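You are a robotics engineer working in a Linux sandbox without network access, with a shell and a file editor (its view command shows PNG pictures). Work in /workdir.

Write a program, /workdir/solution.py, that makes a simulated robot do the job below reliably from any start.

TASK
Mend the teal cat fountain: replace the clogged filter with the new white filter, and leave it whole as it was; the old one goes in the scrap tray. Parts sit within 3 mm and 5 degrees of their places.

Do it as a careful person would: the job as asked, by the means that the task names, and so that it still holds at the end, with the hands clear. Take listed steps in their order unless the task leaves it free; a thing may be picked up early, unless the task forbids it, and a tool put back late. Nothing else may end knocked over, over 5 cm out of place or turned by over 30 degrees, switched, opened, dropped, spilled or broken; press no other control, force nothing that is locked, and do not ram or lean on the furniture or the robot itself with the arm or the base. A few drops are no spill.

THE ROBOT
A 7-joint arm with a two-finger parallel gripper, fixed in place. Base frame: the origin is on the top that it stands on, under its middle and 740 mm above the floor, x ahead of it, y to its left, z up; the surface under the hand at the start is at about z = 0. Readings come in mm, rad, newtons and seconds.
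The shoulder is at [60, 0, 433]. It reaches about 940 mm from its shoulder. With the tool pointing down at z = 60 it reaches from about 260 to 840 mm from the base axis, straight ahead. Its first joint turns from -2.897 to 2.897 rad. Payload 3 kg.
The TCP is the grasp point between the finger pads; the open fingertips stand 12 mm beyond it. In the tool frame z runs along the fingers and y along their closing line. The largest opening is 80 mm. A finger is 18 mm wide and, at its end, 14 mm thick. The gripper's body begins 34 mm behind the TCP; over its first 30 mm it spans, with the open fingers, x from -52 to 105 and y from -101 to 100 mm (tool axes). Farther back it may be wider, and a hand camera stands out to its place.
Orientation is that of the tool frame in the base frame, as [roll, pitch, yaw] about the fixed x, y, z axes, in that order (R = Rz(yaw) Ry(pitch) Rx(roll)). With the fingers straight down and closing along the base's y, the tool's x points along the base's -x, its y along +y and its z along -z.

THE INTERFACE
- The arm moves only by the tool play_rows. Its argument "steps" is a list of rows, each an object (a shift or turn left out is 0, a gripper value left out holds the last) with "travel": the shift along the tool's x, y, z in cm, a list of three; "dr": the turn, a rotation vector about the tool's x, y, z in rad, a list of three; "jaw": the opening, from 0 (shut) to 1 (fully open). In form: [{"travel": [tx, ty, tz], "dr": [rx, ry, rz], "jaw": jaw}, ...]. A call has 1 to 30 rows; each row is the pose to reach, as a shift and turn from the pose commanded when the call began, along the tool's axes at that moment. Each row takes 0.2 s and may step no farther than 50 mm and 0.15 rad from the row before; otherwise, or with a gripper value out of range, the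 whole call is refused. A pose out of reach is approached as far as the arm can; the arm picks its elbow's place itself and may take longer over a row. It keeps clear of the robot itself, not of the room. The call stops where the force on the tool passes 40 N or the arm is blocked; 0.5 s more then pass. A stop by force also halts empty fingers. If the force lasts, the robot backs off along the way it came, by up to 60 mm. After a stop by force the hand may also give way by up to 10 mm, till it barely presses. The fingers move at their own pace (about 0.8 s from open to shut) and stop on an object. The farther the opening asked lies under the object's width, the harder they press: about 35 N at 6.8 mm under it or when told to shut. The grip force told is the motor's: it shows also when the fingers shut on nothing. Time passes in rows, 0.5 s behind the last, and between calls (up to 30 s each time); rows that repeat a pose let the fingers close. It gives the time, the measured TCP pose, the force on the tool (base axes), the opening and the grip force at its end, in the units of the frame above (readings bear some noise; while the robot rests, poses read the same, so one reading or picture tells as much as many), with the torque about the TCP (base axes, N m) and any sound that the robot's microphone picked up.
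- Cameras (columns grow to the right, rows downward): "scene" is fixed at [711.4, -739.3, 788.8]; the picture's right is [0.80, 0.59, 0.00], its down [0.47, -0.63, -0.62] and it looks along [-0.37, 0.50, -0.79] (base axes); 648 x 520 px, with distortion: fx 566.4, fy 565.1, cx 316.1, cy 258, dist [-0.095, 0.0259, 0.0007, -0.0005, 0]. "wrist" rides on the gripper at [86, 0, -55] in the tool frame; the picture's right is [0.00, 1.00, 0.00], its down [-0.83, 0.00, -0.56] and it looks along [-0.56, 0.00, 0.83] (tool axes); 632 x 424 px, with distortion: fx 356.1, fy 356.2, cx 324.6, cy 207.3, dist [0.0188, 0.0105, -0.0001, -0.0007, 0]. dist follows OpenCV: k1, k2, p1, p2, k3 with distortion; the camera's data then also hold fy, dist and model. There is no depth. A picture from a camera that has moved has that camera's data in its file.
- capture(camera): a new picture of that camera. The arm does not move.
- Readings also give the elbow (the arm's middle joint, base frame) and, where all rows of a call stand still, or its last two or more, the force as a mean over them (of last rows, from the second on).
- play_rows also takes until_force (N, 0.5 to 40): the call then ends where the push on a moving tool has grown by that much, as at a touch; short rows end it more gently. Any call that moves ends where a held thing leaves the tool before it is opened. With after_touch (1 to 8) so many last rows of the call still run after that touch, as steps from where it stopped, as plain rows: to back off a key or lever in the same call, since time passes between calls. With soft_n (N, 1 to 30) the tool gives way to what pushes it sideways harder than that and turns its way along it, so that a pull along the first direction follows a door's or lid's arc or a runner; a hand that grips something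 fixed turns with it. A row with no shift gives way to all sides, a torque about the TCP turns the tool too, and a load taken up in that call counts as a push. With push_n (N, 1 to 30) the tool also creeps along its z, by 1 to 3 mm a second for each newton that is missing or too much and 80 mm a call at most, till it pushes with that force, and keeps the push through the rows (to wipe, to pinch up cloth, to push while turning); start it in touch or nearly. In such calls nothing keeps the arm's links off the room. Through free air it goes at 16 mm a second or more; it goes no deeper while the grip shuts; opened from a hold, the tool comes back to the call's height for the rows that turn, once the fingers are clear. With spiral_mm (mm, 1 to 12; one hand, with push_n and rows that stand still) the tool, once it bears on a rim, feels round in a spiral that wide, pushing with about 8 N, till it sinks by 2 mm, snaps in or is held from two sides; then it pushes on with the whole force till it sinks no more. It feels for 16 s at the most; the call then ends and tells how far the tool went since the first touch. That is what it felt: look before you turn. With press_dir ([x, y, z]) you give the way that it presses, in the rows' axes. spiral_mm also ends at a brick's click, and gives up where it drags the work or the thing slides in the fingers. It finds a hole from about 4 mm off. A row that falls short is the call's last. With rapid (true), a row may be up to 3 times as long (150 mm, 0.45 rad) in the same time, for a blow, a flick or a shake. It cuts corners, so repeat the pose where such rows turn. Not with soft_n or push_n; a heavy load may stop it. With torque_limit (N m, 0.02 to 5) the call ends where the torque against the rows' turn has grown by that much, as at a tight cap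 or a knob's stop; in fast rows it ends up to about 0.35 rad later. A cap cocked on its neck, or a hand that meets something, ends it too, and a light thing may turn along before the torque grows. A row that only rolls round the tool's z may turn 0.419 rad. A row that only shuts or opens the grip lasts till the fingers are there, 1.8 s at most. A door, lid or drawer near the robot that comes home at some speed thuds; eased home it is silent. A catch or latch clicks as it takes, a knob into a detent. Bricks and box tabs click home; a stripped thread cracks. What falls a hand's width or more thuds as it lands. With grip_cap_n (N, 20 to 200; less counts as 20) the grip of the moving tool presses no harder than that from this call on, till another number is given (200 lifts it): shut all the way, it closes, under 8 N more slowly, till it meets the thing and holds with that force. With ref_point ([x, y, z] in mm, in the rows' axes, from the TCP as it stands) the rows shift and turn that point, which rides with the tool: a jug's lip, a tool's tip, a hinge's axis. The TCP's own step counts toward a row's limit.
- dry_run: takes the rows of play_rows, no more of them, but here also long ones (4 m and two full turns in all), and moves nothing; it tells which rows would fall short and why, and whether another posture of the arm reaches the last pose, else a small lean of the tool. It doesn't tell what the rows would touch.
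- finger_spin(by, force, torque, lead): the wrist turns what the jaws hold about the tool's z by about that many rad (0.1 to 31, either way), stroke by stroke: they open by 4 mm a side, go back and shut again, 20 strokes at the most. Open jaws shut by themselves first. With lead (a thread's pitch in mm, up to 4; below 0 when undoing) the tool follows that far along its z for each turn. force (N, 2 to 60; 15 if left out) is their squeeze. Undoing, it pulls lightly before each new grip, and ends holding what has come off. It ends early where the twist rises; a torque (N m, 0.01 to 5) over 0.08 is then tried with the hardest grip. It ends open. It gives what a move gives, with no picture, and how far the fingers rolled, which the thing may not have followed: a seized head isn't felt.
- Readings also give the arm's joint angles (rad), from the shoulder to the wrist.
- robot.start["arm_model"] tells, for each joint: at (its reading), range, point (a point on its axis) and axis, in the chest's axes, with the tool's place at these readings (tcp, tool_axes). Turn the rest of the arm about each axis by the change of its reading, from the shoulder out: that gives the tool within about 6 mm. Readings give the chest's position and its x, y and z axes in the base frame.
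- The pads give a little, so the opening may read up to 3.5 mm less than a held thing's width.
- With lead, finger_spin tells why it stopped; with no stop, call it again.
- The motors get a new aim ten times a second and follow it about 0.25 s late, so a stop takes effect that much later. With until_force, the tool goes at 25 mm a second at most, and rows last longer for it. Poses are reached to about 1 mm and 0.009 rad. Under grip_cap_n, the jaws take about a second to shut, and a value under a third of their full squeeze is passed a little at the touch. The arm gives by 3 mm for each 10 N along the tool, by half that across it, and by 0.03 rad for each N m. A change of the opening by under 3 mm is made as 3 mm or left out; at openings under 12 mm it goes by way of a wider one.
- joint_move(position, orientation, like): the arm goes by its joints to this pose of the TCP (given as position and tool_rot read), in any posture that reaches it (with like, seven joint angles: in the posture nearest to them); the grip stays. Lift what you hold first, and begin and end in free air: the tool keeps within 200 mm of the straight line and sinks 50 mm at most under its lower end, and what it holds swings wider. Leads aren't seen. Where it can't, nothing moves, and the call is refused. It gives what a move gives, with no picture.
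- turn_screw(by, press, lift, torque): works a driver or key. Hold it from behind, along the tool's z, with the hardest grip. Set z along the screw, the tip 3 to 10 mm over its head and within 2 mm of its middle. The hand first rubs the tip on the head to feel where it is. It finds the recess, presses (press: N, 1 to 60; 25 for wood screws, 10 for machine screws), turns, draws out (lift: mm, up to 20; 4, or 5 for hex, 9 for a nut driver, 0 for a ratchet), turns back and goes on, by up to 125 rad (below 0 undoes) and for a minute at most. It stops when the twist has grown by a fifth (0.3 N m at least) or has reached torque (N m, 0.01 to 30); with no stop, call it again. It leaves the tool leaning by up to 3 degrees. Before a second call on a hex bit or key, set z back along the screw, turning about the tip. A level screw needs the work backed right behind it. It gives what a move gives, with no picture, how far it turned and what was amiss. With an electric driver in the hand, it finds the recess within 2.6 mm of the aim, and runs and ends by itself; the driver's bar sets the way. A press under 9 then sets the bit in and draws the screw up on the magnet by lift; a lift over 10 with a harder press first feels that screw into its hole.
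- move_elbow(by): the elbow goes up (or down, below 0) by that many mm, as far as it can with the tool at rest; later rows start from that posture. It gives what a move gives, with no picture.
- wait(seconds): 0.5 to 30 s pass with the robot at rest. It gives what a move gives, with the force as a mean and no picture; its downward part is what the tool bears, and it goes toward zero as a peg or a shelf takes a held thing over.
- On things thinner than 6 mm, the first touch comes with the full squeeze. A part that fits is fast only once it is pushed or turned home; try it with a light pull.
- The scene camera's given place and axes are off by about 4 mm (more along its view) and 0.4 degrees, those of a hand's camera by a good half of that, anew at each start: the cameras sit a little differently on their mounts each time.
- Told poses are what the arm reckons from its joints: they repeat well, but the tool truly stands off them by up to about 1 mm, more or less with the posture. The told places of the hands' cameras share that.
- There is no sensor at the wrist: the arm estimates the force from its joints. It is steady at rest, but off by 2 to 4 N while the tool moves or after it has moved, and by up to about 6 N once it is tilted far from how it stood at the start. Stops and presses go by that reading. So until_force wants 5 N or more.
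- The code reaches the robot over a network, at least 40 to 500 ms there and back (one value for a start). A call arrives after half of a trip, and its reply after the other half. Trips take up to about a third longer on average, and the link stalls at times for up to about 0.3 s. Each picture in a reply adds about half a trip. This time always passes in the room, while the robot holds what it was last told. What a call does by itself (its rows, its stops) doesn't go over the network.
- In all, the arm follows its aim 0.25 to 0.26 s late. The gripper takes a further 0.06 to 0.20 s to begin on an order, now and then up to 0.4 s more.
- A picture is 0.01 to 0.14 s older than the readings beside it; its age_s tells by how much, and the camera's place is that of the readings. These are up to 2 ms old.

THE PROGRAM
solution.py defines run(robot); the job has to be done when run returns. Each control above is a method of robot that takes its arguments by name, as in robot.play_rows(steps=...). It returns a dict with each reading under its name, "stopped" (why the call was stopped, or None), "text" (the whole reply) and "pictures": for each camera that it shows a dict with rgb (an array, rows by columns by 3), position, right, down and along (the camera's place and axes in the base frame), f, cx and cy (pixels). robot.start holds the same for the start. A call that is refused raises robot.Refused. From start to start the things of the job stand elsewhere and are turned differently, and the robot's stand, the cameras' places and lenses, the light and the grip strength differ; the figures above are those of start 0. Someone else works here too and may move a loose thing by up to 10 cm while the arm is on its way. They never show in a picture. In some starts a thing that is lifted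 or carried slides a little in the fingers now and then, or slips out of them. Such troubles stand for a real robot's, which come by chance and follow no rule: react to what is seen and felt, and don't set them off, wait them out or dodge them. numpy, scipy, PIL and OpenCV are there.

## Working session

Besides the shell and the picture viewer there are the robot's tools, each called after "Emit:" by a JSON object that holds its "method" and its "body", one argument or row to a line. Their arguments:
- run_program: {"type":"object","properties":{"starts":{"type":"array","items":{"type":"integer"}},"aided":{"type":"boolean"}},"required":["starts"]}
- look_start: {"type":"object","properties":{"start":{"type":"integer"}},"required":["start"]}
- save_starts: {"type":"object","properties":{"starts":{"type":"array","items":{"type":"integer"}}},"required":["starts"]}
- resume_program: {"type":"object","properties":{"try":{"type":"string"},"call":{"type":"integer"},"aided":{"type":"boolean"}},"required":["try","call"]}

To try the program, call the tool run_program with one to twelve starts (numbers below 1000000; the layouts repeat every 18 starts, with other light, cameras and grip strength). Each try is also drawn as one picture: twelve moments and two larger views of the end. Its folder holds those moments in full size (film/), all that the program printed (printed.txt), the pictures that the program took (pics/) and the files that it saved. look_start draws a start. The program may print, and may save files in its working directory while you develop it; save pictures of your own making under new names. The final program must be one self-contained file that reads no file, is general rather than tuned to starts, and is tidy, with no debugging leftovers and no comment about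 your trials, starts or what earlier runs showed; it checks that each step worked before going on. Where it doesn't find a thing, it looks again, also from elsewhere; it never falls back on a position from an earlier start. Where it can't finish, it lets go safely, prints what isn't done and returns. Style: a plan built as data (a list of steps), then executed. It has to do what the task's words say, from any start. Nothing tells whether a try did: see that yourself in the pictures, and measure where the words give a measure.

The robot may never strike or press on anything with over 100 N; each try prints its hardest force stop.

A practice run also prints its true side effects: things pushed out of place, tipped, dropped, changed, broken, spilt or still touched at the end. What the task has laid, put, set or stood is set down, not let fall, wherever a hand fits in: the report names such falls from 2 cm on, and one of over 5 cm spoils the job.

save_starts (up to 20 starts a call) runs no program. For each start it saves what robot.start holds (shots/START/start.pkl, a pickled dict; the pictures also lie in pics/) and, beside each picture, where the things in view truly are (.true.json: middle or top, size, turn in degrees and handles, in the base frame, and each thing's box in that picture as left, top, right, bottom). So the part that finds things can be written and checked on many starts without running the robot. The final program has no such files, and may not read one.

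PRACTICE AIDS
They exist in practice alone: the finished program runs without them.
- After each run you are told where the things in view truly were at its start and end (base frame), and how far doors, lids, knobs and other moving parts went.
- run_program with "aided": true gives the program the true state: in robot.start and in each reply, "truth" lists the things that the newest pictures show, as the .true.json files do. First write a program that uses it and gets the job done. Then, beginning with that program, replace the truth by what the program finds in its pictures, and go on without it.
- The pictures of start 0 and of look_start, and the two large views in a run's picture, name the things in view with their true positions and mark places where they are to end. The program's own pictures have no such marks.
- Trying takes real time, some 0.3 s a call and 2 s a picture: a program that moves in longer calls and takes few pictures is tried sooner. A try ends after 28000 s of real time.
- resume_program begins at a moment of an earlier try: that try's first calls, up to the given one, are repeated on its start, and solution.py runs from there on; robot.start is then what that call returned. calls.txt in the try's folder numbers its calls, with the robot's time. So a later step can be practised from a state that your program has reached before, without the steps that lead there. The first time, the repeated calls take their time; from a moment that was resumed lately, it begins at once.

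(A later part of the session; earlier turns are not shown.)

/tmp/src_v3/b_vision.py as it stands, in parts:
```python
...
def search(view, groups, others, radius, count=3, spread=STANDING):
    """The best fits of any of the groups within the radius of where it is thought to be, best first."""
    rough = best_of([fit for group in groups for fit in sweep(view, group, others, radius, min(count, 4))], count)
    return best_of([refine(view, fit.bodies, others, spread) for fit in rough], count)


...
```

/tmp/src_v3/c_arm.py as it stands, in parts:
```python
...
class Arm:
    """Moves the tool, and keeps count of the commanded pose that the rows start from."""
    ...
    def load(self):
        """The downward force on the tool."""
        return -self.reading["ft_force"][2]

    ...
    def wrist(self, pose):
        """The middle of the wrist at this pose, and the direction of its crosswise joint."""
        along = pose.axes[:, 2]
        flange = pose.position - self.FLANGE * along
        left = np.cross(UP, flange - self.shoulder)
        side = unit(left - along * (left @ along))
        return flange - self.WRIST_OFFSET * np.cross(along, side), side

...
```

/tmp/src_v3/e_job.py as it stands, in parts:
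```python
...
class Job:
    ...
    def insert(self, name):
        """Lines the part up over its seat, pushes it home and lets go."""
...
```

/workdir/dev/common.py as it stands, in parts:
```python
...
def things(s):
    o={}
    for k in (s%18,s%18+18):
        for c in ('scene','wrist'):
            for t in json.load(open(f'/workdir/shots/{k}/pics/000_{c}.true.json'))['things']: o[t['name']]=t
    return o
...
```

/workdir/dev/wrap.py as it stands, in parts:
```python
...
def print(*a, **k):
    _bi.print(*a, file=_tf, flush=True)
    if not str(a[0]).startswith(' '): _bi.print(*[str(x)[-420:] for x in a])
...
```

```bash
cd /workdir && python dev/sumr.py 031; grep -n "STEP fit the white" -A40 runs/031_start25/trace.txt | cut -c1-330 | head -60; grep -n "STEP take the hand" -B6 -A14 runs/031_start27/trace.txt | cut -c1-400
```

```text
start19 q0.9 |fi |sp !!61.9 133.8] fountain [318.4 564.5   0. ] thud !! the spout slipped out of the fingers. H[4.5, 0.3, 22.8]/17.3/0.67 |di |pi |co |scr |fi |co !!76.9  87.6] fountain [318.2 564.4   0. ] !!e pump cover slipped out of the fingers. snap |pi snap |di |sp s9 SP17(-0.2,-0.7,-9.6) snap |cl
start20 q0.6 |fi |sp |di !!53.5 131.9] fountain [275.  327.5   0. ] !! the dish slipped out of the fingers. |pi |co |scr |fi |co snap |pi snap |di |sp !!43.3 134.2] fountain [273.8 327.2   0. ] !! the spout slipped out of the fingers. snap |cl
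start21 q1.9 |fi |sp |di |pi !!20.   95.3] fountain [143.4 520.2   0. ] !!e riser pipe slipped out of the fingers. |co |scr |fi |co snap |pi snap |di |sp !!95.5 133.7] fountain [142.9 519.7   0. ] !! the spout slipped out of the fingers. !! the hand cannot get at the spout. !! the hand cannot get at the spout. !! the hand cannot get at the spout. !! the hand cannot get at the spout. !! fit the spout; take the hand clear.
start22 q0.5 |fi |sp |di |pi |co !!50.8  74.3] fountain [237.2 351.3   0. ] !!e pump cover slipped out of the fingers. |scr !!93.2  74.6] fountain [237.3 351.2   0. ] !!ogged filter slipped out of the fingers. |fi |co snap |pi snap |di |sp snap |cl
start23 q0.4 |fi |sp |di !!84.1  41.4] fountain [423.5 128.7   0. ] !! the dish slipped out of the fingers. |pi |co |scr !!10.1  90.6] fountain [423.3 128.5   0. ] thud !!ogged filter slipped out of the fingers. |fi |co snap |pi snap |di |sp snap |cl
start24 q1.1 |fi |sp |di |pi |co !!91.8  94.7] fountain [285.1 325.4   0. ] !!e pump cover slipped out of the fingers. !! the fingers missed the pump cover. !!e pump cover slipped out of the fingers. |scr |fi |co snap |pi snap |di |sp !!72.4 133.3] fountain [289.3 323.7   0. ] thud !! the spout slipped out of the fingers. snap |cl
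start25 q2.8 |fi |sp |di |pi |co !!36.4  94.6] fountain [203.1 649.7   0. ] !!e pump cover slipped out of the fingers. H[-9.1, -0.1, 27.8]/-17.9/0.64 |scr |fi H[2.2, 0.3, 30.1]/6.9/0.55 OOR !!he arm did not get there (out of reach). OOR !!he arm did not get there (out of reach). OOR !!he arm did not get there (out of reach). OOR !!he arm did not get there (out of reach). OOR !!he arm did not get there (out of reach). OOR OOR OOR !!ish; fit the spout; take the hand clear.
start26 q0.4 |fi |sp !!38.9 134. ] fountain [435.2  38.8   0. ] !! the spout slipped out of the fingers. |di |pi |co |scr |fi !!26.6  87.6] fountain [435.3  39.2   0. ] thud !!white filter slipped out of the fingers. |co snap |pi snap |di |sp snap |cl
start27 q2.3 |fi |sp |di !!6.    78.7] fountain [352.2  -1.8   0. ] !! the dish slipped out of the fingers. |pi |co |scr |fi !!67.   87.5] fountain [352.2  -1.4   0. ] thud !!white filter slipped out of the fingers. |co snap |pi snap |di |sp snap |cl OOR !!he arm did not get there (out of reach). OOR !!he arm did not get there (out of reach). OOR !!he arm did not get there (out of reach).
start28 q1.0 |fi |sp |di |pi |co |scr !!31.5  93.5] fountain [265.3 347.    0. ] !!ogged filter slipped out of the fingers. H[14.0, 0.4, 20.0]/36.1/0.50 |fi !!33.4  66.3] fountain [265.3 347.    0. ] !!white filter slipped out of the fingers. |co snap |pi snap |di |sp snap |cl
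start29 q0.6 |fi |sp |di !!71.7  25.2] fountain [295.2 449.3   0. ] !! the dish slipped out of the fingers. |pi !!52.1  95.5] fountain [295.1 449.4   0. ] !!e riser pipe slipped out of the fingers. |co |scr |fi |co snap |pi snap |di |sp snap |cl
start32 q0.6 |fi |sp |di |pi |co |scr |fi |co !!85.3  87.5] fountain [278.7 434.5   0. ] !!e pump cover slipped out of the fingers. snap |pi !!48.   87.8] fountain [278.6 434.8   0. ] !!e riser pipe slipped out of the fingers. snap |di |sp snap |cl
198: STEP fit the white filter
199-    plan_grip white filter [254.6 160.8   0. ] tilt 0.0 head 0 {'height': 28.0, 'back': 0.0, 'slant': 0.0, 'yaw': 2.93, 'lean': 0.1} 0.0s
200-  #109 t268  n22  p [258.9, 159.6, 77.9] rot [3.14, 0.1, -0.22] q [ 0.3  0.5 -0.   2.7 -2.  -0.1 -0.6] F [0.1 0.1 0.5] w 69.9  
201-  #110 pic wrist
202-    search n2 r20 white filter [258.5 168.   32.4] tilt 180.0 head 152 col 0.81 [0.62, 0.61, 0.61] 0.2s
203-  #111 t271  n12 {'until_force': 6} p [258.2, 168.0, 28.4] rot [3.14, 0.1, -0.22] q [ 0.1  0.7  0.2  2.6 -2.1  0.1 -0.5] F [-2.3 -0.4  0.2] w 69.9  
204-  #112 t273  n2  p [258.1, 168.1, 28.5] rot [3.14, 0.1, -0.22] q [ 0.1  0.7  0.2  2.6 -2.1  0.1 -0.5] F [-2.3 -0.2  0.1] w 48.9  
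205-  #113 t274  n2  p [258.2, 168.1, 28.5] rot [3.14, 0.1, -0.22] q [ 0.1  0.7  0.2  2.6 -2.1  0.1 -0.5] F [-2.3 -0.3  0.2] w 46.0  
206-  #114 t276  n2  p [258.2, 168.1, 28.5] rot [3.14, 0.1, -0.22] q [ 0.1  0.7  0.2  2.6 -2.1  0.1 -0.5] F [-2.3 -0.2  0.2] w 45.8  
207-  #115 t277  n6  p [257.8, 168.2, 36.3] rot [3.14, 0.1, -0.22] q [ 0.2  0.7  0.2  2.6 -2.1  0.1 -0.5] F [-1.5  0.6  0. ] w 45.8  
208-    free_spot (array([384.1, 227.9,   0. ]), np.float64(0.0)) 0.1s
209-  #116 t280  n11  p [383.5, 227.6, 53.5] rot [3.14, 0.1, -0.22] q [ 0.9  0.9 -0.5  2.1 -2.2 -0.5 -0.1] F [ 0.6  0.2 -1.4] w 45.8  
210-  #117 pic wrist
211-    measure_held HELD white filter [ 2.2  0.3 30.1] lean 6.9 agree 0.55 0.5s
212-  #118 t284  n12 {'until_force': 6} p [385.4, 228.3, 28.6] rot [3.14, 0.12, -0.22] q [ 0.8  0.9 -0.4  2.  -2.2 -0.5 -0.1] F [-2.1 -1.4 -0.6] w 45.8 stopped in row 12: touch 
213-    lower short -1.6 0.0s
214-  #119 t286  n2  p [385.4, 228.3, 28.6] rot [3.14, 0.12, -0.22] q [ 0.8  0.9 -0.4  2.  -2.2 -0.5 -0.1] F [-2.3 -1.2 -0.9] w 59.8  
215-  #120 t287  n3  p [392.0, 225.7, 78.4] rot [-3.14, 0.12, -0.22] q [ 0.8  0.8 -0.4  2.  -2.4 -0.6  0. ] F [ 0.   1.  -1.6] w 59.8  
216-  #121 pic wrist
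217-    search n2 r20 white filter [385.2 227.5   0.7] tilt 0.0 head -21 col 0.77 [0.62, 0.62, 0.62] 0.2s
218-    plan_grip white filter [385.2 227.5   0. ] tilt 0.0 head 0 {'height': 28.0, 'back': 0.0, 'slant': 0.0, 'yaw': 1.36, 'lean': 0.0} 0.0s
219-  #122 t292  n20  p [384.8, 227.1, 78.1] rot [-3.14, 0.0, -1.78] q [ 1.1  0.8 -0.6  2.2 -2.  -0.5  1.3] F [-0.1  1.1 -1.9] w 69.7  
220-  #123 pic wrist
221-    search n2 r20 white filter [384.7 227.6  32.6] tilt 180.0 head 111 col 0.78 [0.67, 0.67, 0.67] 0.2s
222-  #124 t296  n11 {'until_force': 6} p [384.6, 227.7, 28.2] rot [-3.14, 0.0, -1.78] q [ 0.9  0.9 -0.5  2.2 -1.9 -0.4  1.2] F [-1.9  1.7 -0.8] w 69.7  
223-  #125 t297  n2  p [384.7, 227.6, 27.9] rot [3.14, -0.0, -1.79] q [ 0.9  0.9 -0.5  2.1 -1.9 -0.4  1.2] F [-0.8  0.8 -0.9] w 48.6  
224-  #126 t299  n2  p [384.7, 227.6, 27.9] rot [3.14, -0.0, -1.79] q [ 0.9  0.9 -0.5  2.1 -1.9 -0.4  1.2] F [-0.8  0.8 -0.9] w 46.0  
225-  #127 t300  n2  p [384.7, 227.7, 27.8] rot [3.14, -0.0, -1.79] q [ 0.9  0.9 -0.5  2.1 -1.9 -0.4  1.2] F [-0.9  0.8 -0.8] w 45.8  
226-  #128 t302  n6  p [384.8, 227.2, 35.9] rot [3.14, -0.0, -1.79] q [ 1.   0.9 -0.5  2.2 -2.  -0.4  1.3] F [-0.4  1.6 -2.2] w 45.8  
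227-  #129 t304  n22  p [384.0, 226.6, 196.2] rot [-3.14, 0.0, -1.79] q [ 0.9  0.5 -0.4  2.2 -2.8 -0.6  2.1] F [-0.1  0.4 -2.2] w 45.8  {'out of reach, approached as far as the arm can': 'row 6 (row 6: joint 6, 7 at its end (1 is at the shoulder); short by 10.0 mm and 0.0 rad)'}
228-While trying to fit the white filter: the arm did not get there (out of reach).
229-  #130 t305  n22  p [382.5, 225.9, 203.8] rot [-3.13, 0.01, -1.79] q [ 0.9  0.4 -0.4  2.2 -2.8 -0.6  2.1] F [-3.   1.6 -1.7] w 45.8  {'out of reach, approached as far as the arm can': 'row 3 (row 3: joint 6, 7 at its end (1 is at the shoulder); short by 4.0 mm and 0.017 rad)'}
230-While trying to fit the white filter: the arm did not get there (out of reach).
231-  #131 t307  n22  p [383.2, 235.0, 202.6] rot [-3.12, 0.02, -1.79] q [ 1.   0.4 -0.4  2.2 -2.8 -0.6  2.1] F [-0.5  0.7 -0.8] w 45.8  {'out of reach, approached as far as the arm can': 'row 3 (row 3: joint 6, 7 at its end (1 is at the shoulder); short by 13.0 mm and 0.0 rad)'}
232-While trying to fit the white filter: the arm did not get there (out of reach).
233-  #132 t308  n22  p [382.3, 234.0, 210.6] rot [-3.12, 0.03, -1.78] q [ 1.   0.4 -0.4  2.2 -2.8 -0.6  2.1] F [-1.7 -1.4 -1. ] w 45.8  {'out of reach, approached as far as the arm can': 'row 3 (row 3: joint 6, 7 at its end (1 is at the shoulder); short by 4.0 mm and 0.017 rad)'}
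234-While trying to fit the white filter: the arm did not get there (out of reach).
235-  #133 t310  n22  p [382.6, 244.0, 209.3] rot [-3.11, 0.04, -1.78] q [ 1.   0.4 -0.4  2.2 -2.8 -0.6  2.1] F [-0.6 -1.2 -1.8] w 45.8  {'out of reach, approached as far as the arm can': 'row 3 (row 3: joint 6, 7 at its end (1 is at the shoulder); short by 14.0 mm and 0.017 rad)'}
236-While trying to fit the white filter: the arm did not get there (out of reach).
237-    free_spot (array([360.1, 251.9,   0. ]), np.float64(0.0)) 0.0s
238-  #134 t310  n9  p [370.0, 247.7, 207.4] rot [-3.12, 0.03, -1.78] q [ 1.   0.4 -0.5  2.2 -2.8 -0.6  2.1] F [ 2.2  0.3 -1.2] w 45.8  {'out of reach, approached as far as the arm can': 'row 1 (row 1: joint 6, 7 at its end (1 is at the shoulder); short by 12.0 mm and 0.035 rad)'}
305-  #178 t427  n15 {'until_force': 17} p [350.6, -1.3, 110.1] rot [3.14, 0.0, 3.14] q [ 0.   0.3 -0.1  3.  -0.1 -0.1  0.1] F [-4.5 -0.9 18.1] w 30.9 stopped in row 4: touch {'heard': 'snap'}
306-  #179 t429  n2  p [350.6, -1.3, 110.0] rot [3.14, -0.0, 3.14] q [ 0.   0.3 -0.1  3.  -0.1 -0.1  0.1] F [ 1.1 -0.4  1.5] w 44.7  
307-  #180 t430  n3  p [350.5, -0.5, 159.6] rot [-3.14, 0.0, 3.14] q [-0.2  0.   0.1  3.  -0.1  0.1  0.1] F [ 0.9  0.1 -1.1] w 44.7  
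308-  #181 pic wrist
309-    search n1 r20 basin [350.3  -1.3  -0.2] tilt 0.0 head 159 col 0.17 [0.72, 0.72, 0.37] 0.4s
310-    search n1 r6 spout [351.3  -1.3  95.7] tilt 0.2 head -125 col 0.96 [0.67, 0.67, 0.67] 0.0s
311: STEP take the hand clear
312-  #182 t432  n7  p [350.4, -0.7, 161.9] rot [-3.14, 0.0, 3.14] q [-0.5  0.   0.4  3.  -0.2  0.1  0.1] F [ 1.1 -0.8 -0.5] w 79.8  {'out of reach, approached as far as the arm can': 'row 1 (row 1: joint 4 at its end (1 is at the shoulder); short by 16.0 mm and 0.0 rad)'}
313-While trying to take the hand clear: the arm did not get there (out of reach).
314-  #183 t433  n7  p [351.1, -1.0, 164.3] rot [-3.14, -0.0, 3.14] q [-0.7  0.   0.7  3.  -0.2  0.1  0.1] F [ 1.5 -0.4 -0.6] w 79.8  {'out of reach, approached as far as the arm can': 'row 1 (row 1: joint 4 at its end (1 is at the shoulder); short by 16.0 mm and 0.0 rad)'}
315-While trying to take the hand clear: the arm did not get there (out of reach).
316-  #184 t434  n7  p [351.4, -1.0, 165.2] rot [-3.14, -0.0, 3.14] q [-0.7  0.   0.7  3.  -0.2  0.1  0.1] F [ 2.1 -1.  -1.2] w 79.8  {'out of reach, approached as far as the arm can': 'row 1 (row 1: joint 4 at its end (1 is at the shoulder); short by 16.0 mm and 0.0 rad)'}
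317-While trying to take the hand clear: the arm did not get there (out of reach).
318-  #185 t437  n7  p [405.3, -0.8, 229.5] rot [-3.14, 0.0, 3.14] q [-0.9 -0.3  1.1  2.9  0.6  0.5 -0.4] F [ 1.9 -0.9 -1.9] w 79.8  
319-  #186 pic wrist
320-    search n1 r20 basin [349.7  -1.5   0.3] tilt 0.0 head 153 col 0.02 [0.77, 0.77, 0.51] 0.3s
321-The fountain is whole with the white filter in it; the clogged one is in the scrap tray.
```

View /workdir/runs/031_start21/film.png

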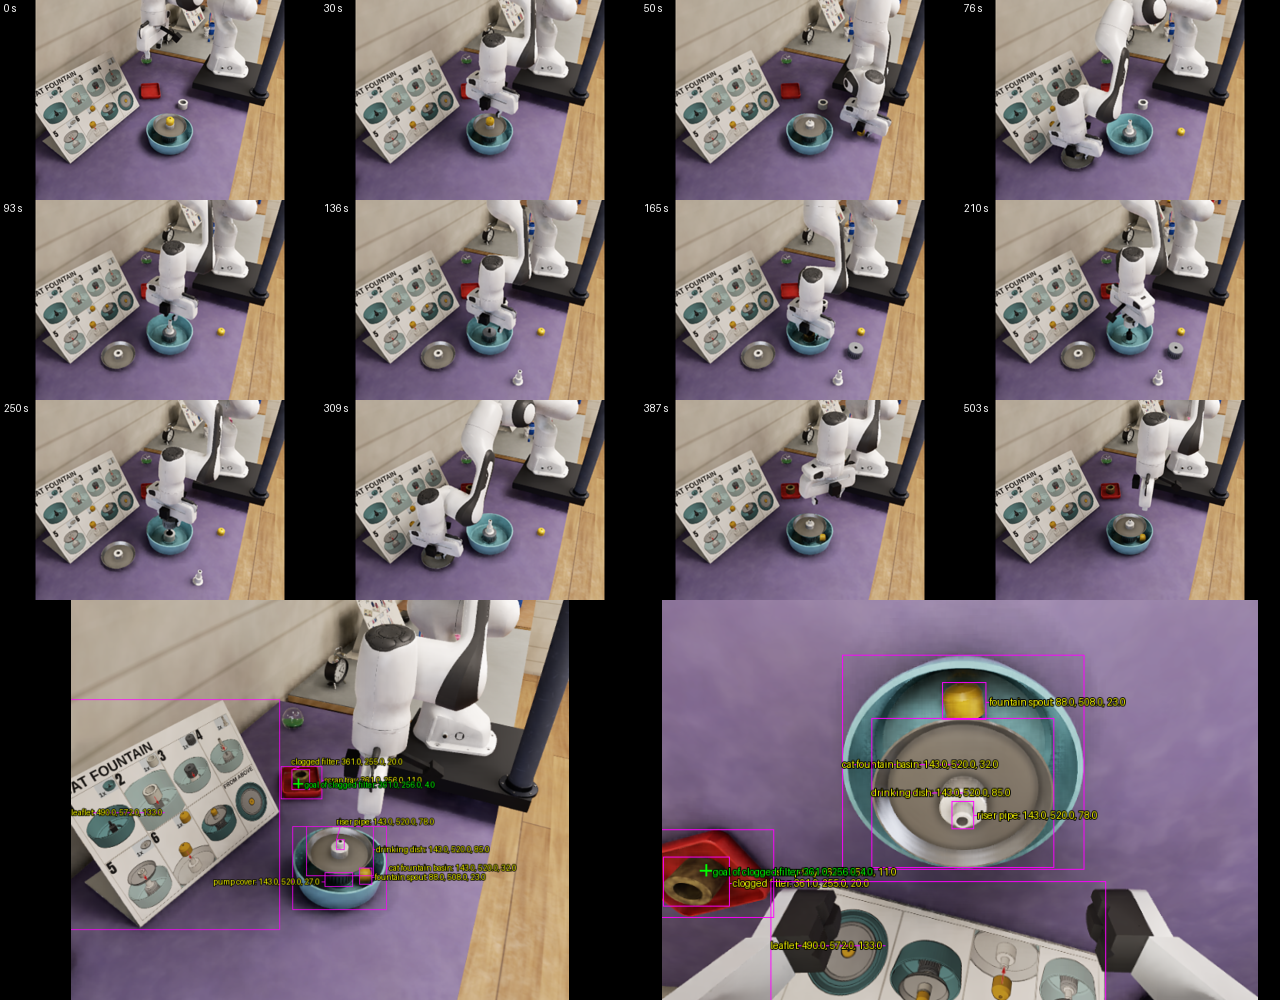

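```bash
cd /workdir && cat > /tmp/q.py <<'E'
import sys; sys.path.insert(0,'dev')
from common import *
import glob
st=pickle.load(open('shots/0/start.pkl','rb'))
print(st['arm_model']['range'])
class R: start=st
arm=Arm(R)
rows=[]
for f in glob.glob('runs/0[23][0-9]_*/log.pkl'):
    log=pickle.load(open(f,'rb'))
    R.start=log[0][2]; arm=Arm(R)
    for n,(c,k,r) in enumerate(log):
        if 'joint angles' in r:
            arm.reading=r
            rows.append((r['joint angles'][3],np.linalg.norm(arm.wrist(arm.pose)[0]-arm.shoulder),f[5:16],n,r['joint angles']))
rows.sort(key=lambda x:-x[0])
for r in rows[:60:4]: print(r)
E
python /tmp/q.py; grep -h " q \[" runs/031_start25/trace.txt | sed 's/ F .*//' | cut -c1-150 | awk 'NR%2==1' | head -50
```

```text
[[-2.86234, 2.86234], [-1.72788, 1.72788], [-2.86234, 2.86234], [0.10472, 3.03687], [-2.86234, 2.86234], [-0.57596, 3.12414], [-3.64774, 2.07694]]
(3.035, np.float64(213.077421633462), '031_start27', 180, [-0.154, 0.047, 0.126, 3.035, -0.08, 0.061, 0.052])
(3.032, np.float64(192.31120820719988), '022_start7/', 86, [-0.159, -0.557, 1.072, 3.032, 0.935, 0.618, -1.585])
(3.032, np.float64(192.31120820719988), '022_start7/', 90, [-0.159, -0.557, 1.072, 3.032, 0.935, 0.618, -1.585])
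(3.018, np.float64(217.73777588496634), '031_start27', 175, [-0.08, 0.115, 0.028, 3.018, -0.152, 0.009, 0.099])
(3.009, np.float64(221.20760716344722), '022_start0/', 8, [-0.442, 0.052, -0.164, 3.009, 0.129, 0.082, -0.091])
(2.995, np.float64(224.67561348977668), '022_start0/', 134, [-0.592, 0.152, 0.017, 2.995, 0.227, -0.009, -0.159])
(2.979, np.float64(229.0763482039038), '022_start0/', 34, [-0.571, 0.171, 0.002, 2.979, 0.26, -0.009, -0.188])
(2.971, np.float64(233.36229876067753), '031_start27', 178, [0.017, 0.311, -0.061, 2.971, -0.143, -0.14, 0.101])
(2.957, np.float64(237.83692370971687), '022_start0/', 147, [-0.674, 0.312, 0.079, 2.957, 0.18, -0.136, -0.136])
(2.953, np.float64(237.9808080010767), '022_start0/', 101, [-0.656, 0.284, 0.084, 2.953, 0.26, -0.098, -0.192])
(2.944, np.float64(242.62336744615897), '031_start27', 164, [0.035, 0.408, -0.068, 2.944, -0.124, -0.216, 0.096])
(2.944, np.float64(242.031797907879), '022_start0/', 12, [-0.672, 0.318, 0.066, 2.944, 0.155, -0.119, -0.12])
(2.934, np.float64(246.26015454367274), '031_start27', 59, [0.009, 0.415, -0.026, 2.934, -0.051, -0.206, 0.031])
(2.929, np.float64(247.60345821336114), '031_start27', 68, [0.012, 0.435, -0.033, 2.929, -0.068, -0.223, 0.045])
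(2.925, np.float64(232.13484083699262), '031_start27', 118, [0.033, 0.298, -0.232, 2.925, -0.756, -0.103, -0.742])
  #1 t2  n2  p [-251.9, 499.6, 350.5] rot [-3.14, 0.0, -3.14] q [ 0.2 -0.9  1.6  1.9  1.   1.3  1.5]
  #3 t11  n19  p [-389.1, 18.8, 449.8] rot [3.14, 0.0, -0.04] q [ 1.8 -0.7  1.1  2.3  0.7  1.3 -0.5]
  #5 t17  n1  p [-80.6, 5.9, 700.2] rot [3.14, -0.0, -0.04] q [ 2.1 -1.2  0.2  2.1  0.3  2.2 -0.8]
  #7 t28  n22  p [166.9, 385.9, 400.0] rot [-3.14, 0.0, -1.84] q [ 1.3 -0.4 -0.   2.6 -0.   1.   0. ]
  #9 t34  n22  p [200.6, 643.5, 185.5] rot [3.14, 0.0, -2.98] q [ 1.3  0.7  0.   1.8 -0.   0.7  1.2]
  #12 t40  n15  p [201.0, 643.5, 185.7] rot [3.14, -0.0, -1.79] q [ 1.1  0.7  0.2  1.8 -0.2  0.7  0.1]
  #17 t57  n17  p [202.6, 649.5, 160.8] rot [3.14, 0.0, -1.78] q [ 1.1  0.7  0.2  1.7 -0.3  0.7  0.1]
  #20 t62  n2  p [203.2, 649.9, 111.5] rot [3.14, 0.0, -1.78] q [ 1.1  0.8  0.2  1.7 -0.3  0.6  0.2]
  #22 t65  n2  p [203.5, 649.8, 111.5] rot [3.14, 0.0, -1.78] q [ 1.1  0.8  0.2  1.7 -0.3  0.6  0.2]
  #24 t72  n17  p [72.0, 492.4, 39.1] rot [-3.14, -0.01, -1.79] q [ 1.4  0.7  0.1  2.3 -0.4  0.2  0.5]
  #27 t77  n2  p [72.8, 492.9, 14.8] rot [-3.14, 0.01, -1.79] q [ 1.4  0.8  0.1  2.2 -0.4  0.1  0.5]
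  #30 t82  n13  p [202.8, 649.5, 141.0] rot [3.14, -0.0, -1.78] q [ 1.1  0.8  0.2  1.7 -0.3  0.7  0.2]
  #33 t87  n2  p [202.5, 650.1, 90.9] rot [3.14, 0.0, -1.78] q [ 1.2  0.9  0.2  1.7 -0.3  0.6  0.2]
  #35 t90  n2  p [202.8, 650.1, 91.0] rot [3.14, 0.0, -1.78] q [ 1.2  0.9  0.2  1.7 -0.3  0.6  0.2]
  #37 t96  n18  p [-24.0, 684.2, 40.4] rot [3.14, 0.0, -1.78] q [ 1.5  1.1  0.2  1.5 -0.3  0.6  0.5]
  #40 t102  n2  p [-23.6, 684.5, 16.5] rot [3.14, 0.0, -1.78] q [ 1.5  1.1  0.2  1.4 -0.3  0.6  0.5]
  #43 t108  n14  p [202.3, 649.1, 139.8] rot [-3.14, 0.0, -1.78] q [ 1.1  0.8  0.2  1.7 -0.3  0.7  0.2]
  #46 t113  n2  p [202.6, 649.6, 89.4] rot [-3.14, 0.0, -1.79] q [ 1.1  0.9  0.2  1.7 -0.3  0.6  0.2]
  #48 t116  n2  p [203.2, 649.5, 89.4] rot [-3.14, 0.0, -1.79] q [ 1.1  0.9  0.2  1.7 -0.3  0.6  0.2]
  #50 t123  n21  p [-71.7, 491.5, 67.3] rot [3.14, -0.0, -1.79] q [ 1.6  0.7  0.2  2.2 -0.4  0.3  0.8]
  #53 t128  n2  p [-71.8, 491.7, 43.1] rot [3.14, -0.0, -1.79] q [ 1.6  0.7  0.1  2.2 -0.5  0.2  0.8]
  #56 t134  n16  p [202.2, 650.0, 86.4] rot [-3.14, 0.0, -1.79] q [ 1.1  0.9  0.2  1.7 -0.3  0.6  0.2]
  #59 t139  n2  p [202.8, 649.5, 36.9] rot [-3.14, 0.0, -1.79] q [ 1.1  1.   0.2  1.6 -0.4  0.6  0.2]
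  #61 t142  n2  p [203.1, 649.5, 37.0] rot [-3.14, 0.0, -1.79] q [ 1.1  1.   0.2  1.6 -0.4  0.6  0.2]
  #63 t146  n6  p [186.7, 636.4, 124.1] rot [-3.14, 0.0, -1.79] q [ 1.1  0.8  0.3  1.8 -0.3  0.6  0.2]
  #65 t148  n3  p [186.5, 636.7, 124.3] rot [-3.14, 0.0, -1.79] q [ 1.1  0.8  0.3  1.8 -0.3  0.6  0.2]
  #67 t152  n7  p [186.4, 637.0, 230.1] rot [3.14, 0.0, -1.77] q [ 1.1  0.6  0.3  1.8 -0.3  0.8  0.2]
  #71 t190  n11 {'until_force': 6} p [190.8, 632.1, 53.5] rot [-3.14, 0.4, -2.21] q [ 1.5  0.9 -0.2  1.9 -0.7 -0.   1.2]
  #73 t193  n2  p [190.7, 632.1, 53.5] rot [-3.14, 0.4, -2.21] q [ 1.5  0.9 -0.2  1.9 -0.7 -0.   1.2]
  #75 t196  n6  p [190.4, 632.1, 61.4] rot [3.14, 0.4, -2.21] q [ 1.5  0.9 -0.2  1.9 -0.7  0.   1.2]
  #78 t205  n12 {'until_force': 6} p [24.2, 372.5, 29.2] rot [-3.14, -0.31, -2.21] q [ 1.1  0.7  0.4  2.5 -0.3  0.3  0.8]
  #80 t208  n3  p [32.9, 384.4, 76.7] rot [-3.14, -0.31, -2.21] q [ 1.   0.6  0.5  2.5 -0.3  0.4  0.8]
  #84 t215  n11 {'until_force': 6} p [22.8, 372.4, 28.7] rot [3.14, 0.0, -1.79] q [ 1.7  0.7 -0.1  2.6 -0.7 -0.1  0.9]
  #86 t218  n2  p [22.8, 372.4, 28.7] rot [3.14, 0.0, -1.79] q [ 1.7  0.7 -0.1  2.6 -0.7 -0.1  0.9]
  #88 t221  n6  p [23.4, 372.0, 37.0] rot [3.14, 0.0, -1.79] q [ 1.7  0.7 -0.1  2.6 -0.7 -0.1  0.9]
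  #91 t226  n12 {'until_force': 6} p [-0.1, 371.7, 28.8] rot [3.14, 0.0, -1.79] q [ 1.7  0.7 -0.1  2.6 -0.6 -0.1  0.9]
  #93 t229  n3  p [0.2, 371.7, 78.0] rot [3.14, 0.0, -1.78] q [ 1.6  0.5 -0.   2.7 -0.6 -0.   0.9]
  #97 t241  n11 {'until_force': 6} p [203.6, 650.8, 36.6] rot [3.14, 0.0, -1.78] q [ 1.1  1.   0.3  1.6 -0.4  0.6  0.2]
  #99 t244  n2  p [203.7, 650.7, 36.6] rot [3.14, 0.0, -1.78] q [ 1.1  1.   0.3  1.6 -0.4  0.6  0.2]
  #101 t247  n6  p [203.6, 650.7, 44.9] rot [3.14, 0.0, -1.78] q [ 1.1  1.   0.3  1.6 -0.4  0.6  0.2]
  #104 t257  n22 {'until_force': 6} p [234.4, 419.9, 45.3] rot [-3.14, -0.0, -1.78] q [ 1.   0.7  0.1  2.4 -0.6  0.1  0.3]
  #106 t260  n2  p [233.9, 420.3, 33.5] rot [-3.14, -0.0, -1.78] q [ 1.   0.7  0.1  2.4 -0.6  0.1  0.3]
  #109 t268  n22  p [258.9, 159.6, 77.9] rot [3.14, 0.1, -0.22] q [ 0.3  0.5 -0.   2.7 -2.  -0.1 -0.6]
  #112 t273  n2  p [258.1, 168.1, 28.5] rot [3.14, 0.1, -0.22] q [ 0.1  0.7  0.2  2.6 -2.1  0.1 -0.5]
  #114 t276  n2  p [258.2, 168.1, 28.5] rot [3.14, 0.1, -0.22] q [ 0.1  0.7  0.2  2.6 -2.1  0.1 -0.5]
  #116 t280  n11  p [383.5, 227.6, 53.5] rot [3.14, 0.1, -0.22] q [ 0.9  0.9 -0.5  2.1 -2.2 -0.5 -0.1]
  #119 t286  n2  p [385.4, 228.3, 28.6] rot [3.14, 0.12, -0.22] q [ 0.8  0.9 -0.4  2.  -2.2 -0.5 -0.1]
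  #122 t292  n20  p [384.8, 227.1, 78.1] rot [-3.14, 0.0, -1.78] q [ 1.1  0.8 -0.6  2.2 -2.  -0.5  1.3]
  #125 t297  n2  p [384.7, 227.6, 27.9] rot [3.14, -0.0, -1.79] q [ 0.9  0.9 -0.5  2.1 -1.9 -0.4  1.2]
  #127 t300  n2  p [384.7, 227.7, 27.8] rot [3.14, -0.0, -1.79] q [ 0.9  0.9 -0.5  2.1 -1.9 -0.4  1.2]
```

```bash
cd /workdir && cat > /tmp/q2.py <<'E'
import sys; sys.path.insert(0,'dev')
from common import *
for s in range(18):
    t=things(s); o=[]
    st=pickle.load(open(f'shots/{s}/start.pkl','rb'))
    for n in ('cat fountain basin','white filter','scrap'):
        if n in t:
            p=np.array(t[n].get('middle') or t[n].get('top')); o.append('%s %s d%.0f'%(n[:5],p[:2],np.hypot(p[0]-60,p[1])))
    print(s,*o,np.array(st['chest position']),np.array(st['arm_model']['point'][1]))
E
python /tmp/q2.py; for s in 21 27; do echo $s; grep -h " q \[" runs/031_start$s/trace.txt | sed 's/ F .*//' | cut -c1-150 | python -c "
import sys,re
L=sys.stdin.read().split('\n')[:-1]
Q=[[float(x) for x in re.search(r' q \[([^\]]*)\]',l).group(1).split()] for l in L]
for i,l in enumerate(L):
    if i and (abs(Q[i][4]-Q[i-1][4])>0.35): print(L[i-1]); print(l); print()
"; done; python dev/sumr.py 022 | cut -c1-16 | tr '\n' ' ';  python dev/sumr.py 023 | cut -c1-16 | tr '\n' ' '
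```

```text
21
  #87 t187  n3  p [359.6, 253.5, 84.8] rot [-3.14, 0.01, -2.25] q [ 0.6  0.5  0.   2.6 -0.5  0.   0.2]
  #89 t192  n22  p [233.6, 295.1, 85.4] rot [-3.13, -0.0, -0.15] q [ 0.7  0.5  0.1  2.6 -1.3  0.  -0.9]

  #89 t192  n22  p [233.6, 295.1, 85.4] rot [-3.13, -0.0, -0.15] q [ 0.7  0.5  0.1  2.6 -1.3  0.  -0.9]
  #90 t197  n19  p [159.2, 294.4, 78.4] rot [3.14, -0.0, 1.15] q [ 0.8  0.5  0.2  2.6 -1.7  0.1 -1.7]

  #96 t206  n6  p [163.4, 297.4, 35.8] rot [3.14, -0.0, 1.16] q [ 0.7  0.7  0.2  2.5 -1.9  0.1 -1.5]
  #97 t210  n14  p [143.9, 520.2, 115.2] rot [3.14, 0.0, 1.15] q [ 0.8  0.7  0.6  2.2 -0.8  0.5 -2.3]

  #102 t221  n3  p [143.1, 519.4, 84.5] rot [-3.14, -0.0, 1.16] q [ 0.8  0.7  0.5  2.2 -0.9  0.4 -2.3]
  #104 t230  n22  p [60.5, 526.4, 94.6] rot [-3.14, 0.0, -0.54] q [ 1.3  0.6  0.2  2.2 -0.4  0.3 -0.7]

  #104 t230  n22  p [60.5, 526.4, 94.6] rot [-3.14, 0.0, -0.54] q [ 1.3  0.6  0.2  2.2 -0.4  0.3 -0.7]
  #105 t235  n22  p [-47.0, 516.4, 95.1] rot [3.14, 0.0, -2.75] q [ 1.9  0.6 -0.1  2.2  0.3  0.3  1.2]

27
  #6 t17  n15  p [405.1, 0.0, 185.1] rot [-3.14, -0.0, 1.94] q [ 1.1  0.  -1.   2.9  0.2  0.2  1.1]
  #9 t34  n22  p [404.9, -0.1, 339.8] rot [-3.14, 0.0, 3.14] q [ 0.9 -0.8 -1.   2.8 -0.8  1.   0.6]

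  #9 t34  n22  p [404.9, -0.1, 339.8] rot [-3.14, 0.0, 3.14] q [ 0.9 -0.8 -1.   2.8 -0.8  1.   0.6]
  #10 t37 joint_move n0  p [405.0, -0.2, 339.8] rot [-3.14, 0.0, 3.14] q [-0.  -0.5  0.   2.8  0.   0.8  0. ]

  #10 t37 joint_move n0  p [405.0, -0.2, 339.8] rot [-3.14, 0.0, 3.14] q [-0.  -0.5  0.   2.8  0.   0.8  0. ]
  #11 t41  n11  p [351.7, -1.1, 160.8] rot [-3.14, 0.0, -3.14] q [-1.4 -0.7  1.8  2.9  1.5  0.7 -1. ]

  #22 t63  n3  p [501.9, -180.4, 63.6] rot [-3.14, -0.0, -3.14] q [-2.4 -1.1  2.2  2.2  1.5  0.8 -1.3]
  #24 t67  n17  p [502.3, -180.5, 340.2] rot [-3.14, 0.0, 2.75] q [-1.9 -1.   1.4  2.3  1.   1.2 -0.7]

  #24 t67  n17  p [502.3, -180.5, 340.2] rot [-3.14, 0.0, 2.75] q [-1.9 -1.   1.4  2.3  1.   1.2 -0.7]
  #25 t71 joint_move n0  p [503.0, -180.5, 340.0] rot [3.14, 0.0, 2.75] q [-0.4 -0.1  0.   2.4  0.   0.8 -0. ]

  #25 t71 joint_move n0  p [503.0, -180.5, 340.0] rot [3.14, 0.0, 2.75] q [-0.4 -0.1  0.   2.4  0.   0.8 -0. ]
  #26 t78  n20  p [351.3, -2.4, 140.8] rot [-3.14, -0.0, 3.14] q [-1.5 -0.7  2.   2.9  1.6  0.6 -1. ]

  #32 t87  n6  p [351.5, -1.9, 98.6] rot [-3.14, -0.0, 3.14] q [-1.7 -0.8  2.2  2.8  1.8  0.6 -1.2]
  #33 t92  n20  p [670.1, -156.1, 95.0] rot [3.14, -0.0, 3.14] q [-2.5 -1.2  2.2  1.7  1.2  1.  -0.9]

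  #37 t100  n14  p [670.8, -156.1, 340.1] rot [3.14, 0.0, 2.89] q [-2.3 -0.9  1.8  1.8  1.   1.3 -0.6]
  #38 t104 joint_move n0  p [671.0, -155.9, 339.8] rot [3.14, 0.0, 2.89] q [-0.2  0.3 -0.   1.9  0.   0.9 -0. ]

  #74 t172  n6  p [351.9, -2.1, 43.8] rot [3.14, 0.0, -3.14] q [ 0.   0.6 -0.   2.9 -0.1 -0.3  0. ]
  #75 t178  n22  p [383.8, -204.7, 71.5] rot [3.14, 0.0, -1.84] q [-0.7  0.5  0.   2.6 -0.8  0.  -1.3]

  #80 t186  n3  p [384.0, -204.7, 78.8] rot [-3.14, 0.0, -1.83] q [-0.8  0.5  0.   2.6 -0.8  0.  -1.3]
  #82 t191  n20  p [352.7, -1.5, 85.7] rot [-3.14, 0.0, 3.14] q [ 0.   0.4 -0.   2.9 -0.  -0.2  0. ]

  #94 t218  n3  p [575.9, 24.3, 85.0] rot [3.14, -0.02, 3.14] q [ 0.   0.6  0.   2.3 -0.   0.3  0.1]
  #96 t224  n21  p [573.3, 177.6, 77.7] rot [3.14, -0.0, -1.57] q [ 0.   0.7  0.3  2.1 -0.5  0.4 -0.9]

  #106 t240  n2  p [554.2, 167.2, 114.8] rot [3.14, -0.0, -1.57] q [-0.   0.6  0.3  2.3 -0.5  0.4 -0.9]
  #107 t245  n22  p [554.1, 167.3, 230.6] rot [3.14, -0.0, -3.04] q [ 0.   0.3  0.3  2.3 -0.1  0.6  0.3]

  #131 t319  n6  p [384.5, -204.5, 37.3] rot [3.14, 0.0, -1.83] q [-0.6  0.7 -0.1  2.5 -0.9 -0.1 -1.2]
  #132 t324  n20  p [350.8, -1.4, 116.1] rot [-3.14, 0.0, -3.14] q [ 0.   0.3 -0.1  3.  -0.2 -0.1  0.1]

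  #184 t434  n7  p [351.4, -1.0, 165.2] rot [-3.14, -0.0, 3.14] q [-0.7  0.   0.7  3.  -0.2  0.1  0.1]
  #185 t437  n7  p [405.3, -0.8, 229.5] rot [-3.14, 0.0, 3.14] q [-0.9 -0.3  1.1  2.9  0.6  0.5 -0.4]

start0 q0.8 |sp  start1 q0.8 |sp  start2 q1.0 |sp  start3 q1.9 |sp  start5 q0.7 !!fo start6 q0.4 |sp  start7 q1.1 |sp  start8 q0.3 |sp  start10 q0.7 |sp start15 q1.3 |sp start16 q0.7 |sp start17 q0.8 |sp start19 q0.7 |fi start20 q0.7 |fi start21 q0.7 |fi start22 q1.4 |fi start23 q0.4 |fi start24 q1.3 |fi start25 q1.6 OOR start26 q1.4 |fi start27 q2.0 |fi start28 q0.7 |fi start29 q0.9 |fi start32 q0.4 |fi Traceback (most recent call last):
  File "/tmp/q2.py", line 8, in <module>
    p=np.array(t[n].get('middle') or t[n].get('top')); o.append('%s %s d%.0f'%(n[:5],p[:2],np.hypot(p[0]-60,p[1])))
                                                                                     ~^^^^
IndexError: too many indices for array: array is 0-dimensional, but 1 were indexed
```

```bash
cd /workdir && cat > /tmp/q2.py <<'E'
import sys; sys.path.insert(0,'dev')
from common import *
print(things(0)['scrap'])
for s in range(18):
    t=things(s); o=[]
    st=pickle.load(open(f'shots/{s}/start.pkl','rb'))
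    for n in ('cat fountain basin','white filter','scrap'):
        if n in t:
            p=np.array(next(v for k,v in t[n].items() if k.startswith(('middle','top')))); o.append('%s %s d%.0f'%(n[:5],p[:2],np.hypot(p[0]-60,p[1])))
    print(s,*o,np.array(st['position']),np.array(st['joint angles']))
E
python /tmp/q2.py; head -40 runs/031_start27/trace.txt | cut -c1-220
```

```text
{'name': 'scrap', 'top': [623.0, -351.0, 4.0], 'size': [114.0, 94.0], 'yaw': 102.0}
 DROPS {'take off the dish': 0.88, 'fit the white filter': 0.36}
 STEP find the fountain
    find_leaflet [536. 241.   0.] 0.8s
  #1 t2  n2  p [484.8, -127.9, 353.0] rot [-3.14, 0.0, -3.14] q [ 0.4 -0.3 -0.7  2.5 -0.2  0.8 -0.1] F [ 0.   0.  -0.1] w 80.1  
    search n1 r20 basin [ 501.7 -121.9    0. ] tilt 0.0 head -159 col 0.00 [0.04, 0.04, 0.03] 0.2s
    search n1 r750 basin [362.6  -0.2   0.5] tilt 0.0 head -138 col 0.69 [0.66, 0.18, 0.16] 2.0s
 STEP calibrate the hand camera
  #2 t9  n22  p [404.8, -0.2, 185.2] rot [3.14, 0.0, -1.94] q [ 0.8  0.  -0.8  2.9  0.1  0.2 -1.3] F [ 0.2 -0.5 -1. ] w 80.1  
  #3 pic wrist
  #4 t13  n15  p [405.1, -0.5, 184.7] rot [-3.14, 0.0, -3.14] q [ 0.9  0.  -0.8  2.9  0.1  0.2 -0.1] F [ 0.7 -3.2 -0.5] w 80.1  
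  #5 pic wrist
  #6 t17  n15  p [405.1, 0.0, 185.1] rot [-3.14, -0.0, 1.94] q [ 1.1  0.  -1.   2.9  0.2  0.2  1.1] F [ 0.9 -1.6 -1.2] w 80.1  
  #7 pic wrist
    search n1 r20 basin [351.7  -2.4   1.2] tilt 0.0 head 133 col 0.00 [0.76, 0.58, 0.5] 0.4s
    search n1 r20 basin [351.5   1.4   0.4] tilt 0.0 head -110 col 0.09 [0.27, 0.26, 0.26] 0.5s
    search n1 r20 basin [351.7  -3.9   1. ] tilt 0.0 head 167 col 0.00 [0.37, 0.29, 0.28] 0.4s
    search n1 r20 basin [348.   -3.9   1. ] tilt 0.0 head 89 col 0.08 [0.3, 0.29, 0.28] 0.5s
    calibrate 0.28 [ 2.  -2.8 -7.5] [-0.2  0.1 -0.3] 1.8s
    search n1 r20 basin [353.2  -3.4   2.4] tilt 0.0 head -159 col 0.12 [0.45, 0.34, 0.32] 0.4s
    search n1 r20 basin [349.6  -2.3   4.1] tilt 0.0 head 158 col 0.00 [0.73, 0.45, 0.39] 0.4s
    search n1 r20 basin [350.3   0.2   2.6] tilt 0.0 head 145 col 0.11 [0.48, 0.35, 0.34] 0.4s
    calibrate 0.74 [0.8 0.2 1.4] [ 1.7  2.  -0.4] 1.6s
    search n1 r20 basin [353.3  -2.1   1.1] tilt 0.0 head -126 col 0.12 [0.73, 0.73, 0.47] 0.4s
    search n1 r20 basin [351.7  -2.4   1.2] tilt 0.0 head 133 col 0.00 [0.77, 0.72, 0.5] 0.4s
    search n1 r20 basin [350.4  -1.2   1.3] tilt 0.0 head 57 col 0.12 [0.77, 0.77, 0.41] 0.4s
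    calibrate 0.74 [0.8 0.2 1.4] [ 1.7  2.  -0.4] 1.6s
    search n1 r20 basin [354.1  -0.   -2.1] tilt 0.0 head -138 col 0.11 [0.73, 0.46, 0.43] 0.5s
    search n1 r20 basin [353.9  -2.4  -1.9] tilt 0.0 head 98 col 0.00 [0.76, 0.59, 0.5] 0.5s
    search n1 r20 basin [351.3  -3.3  -1.8] tilt 0.0 head 59 col 0.12 [0.77, 0.74, 0.56] 0.4s
    calibrate 0.74 [0.8 0.2 1.4] [ 1.7  2.  -0.4] 1.7s
    search n1 r20 basin [353.5   0.9  -1.1] tilt 0.0 head 18 col 0.12 [0.39, 0.37, 0.37] 0.4s
    search n1 r20 basin [354.2  -2.3  -2.3] tilt 0.0 head -0 col 0.01 [0.46, 0.41, 0.38] 0.4s
    search n1 r20 basin [350.5  -3.1  -1.1] tilt 0.0 head -19 col 0.12 [0.39, 0.38, 0.33] 0.4s
    calibrate 0.46 [ 1.6 -1.   3.4] [-1.2 -0.1 -0.4] 1.6s
 STEP find the tray and the white filter
  #8 pic scene
    find_tray [587.1  26.8   2.1] 0.5s
    search n1 r750 white filter [571.3 176.9   0. ] tilt 0.0 head 21 col 0.49 [0.63, 0.48, 0.42] 1.1s
    search n1 r750 white filter [572.7 177.6  -0. ] tilt 0.0 head -165 col 1.00 [0.76, 0.25, 0.0] 1.0s
 STEP take off the spoutTraceback (most recent call last):
  File "/tmp/q2.py", line 9, in <module>
    p=np.array(next(v for k,v in t[n].items() if k.startswith(('middle','top')))); o.append('%s %s d%.0f'%(n[:5],p[:2],np.hypot(p[0]-60,p[1])))
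               ~~~~^^^^^^^^^^^^^^^^^^^^^^^^^^^^^^^^^^^^^^^^^^^^^^^^^^^^^^^^^^^^^
StopIteration
```

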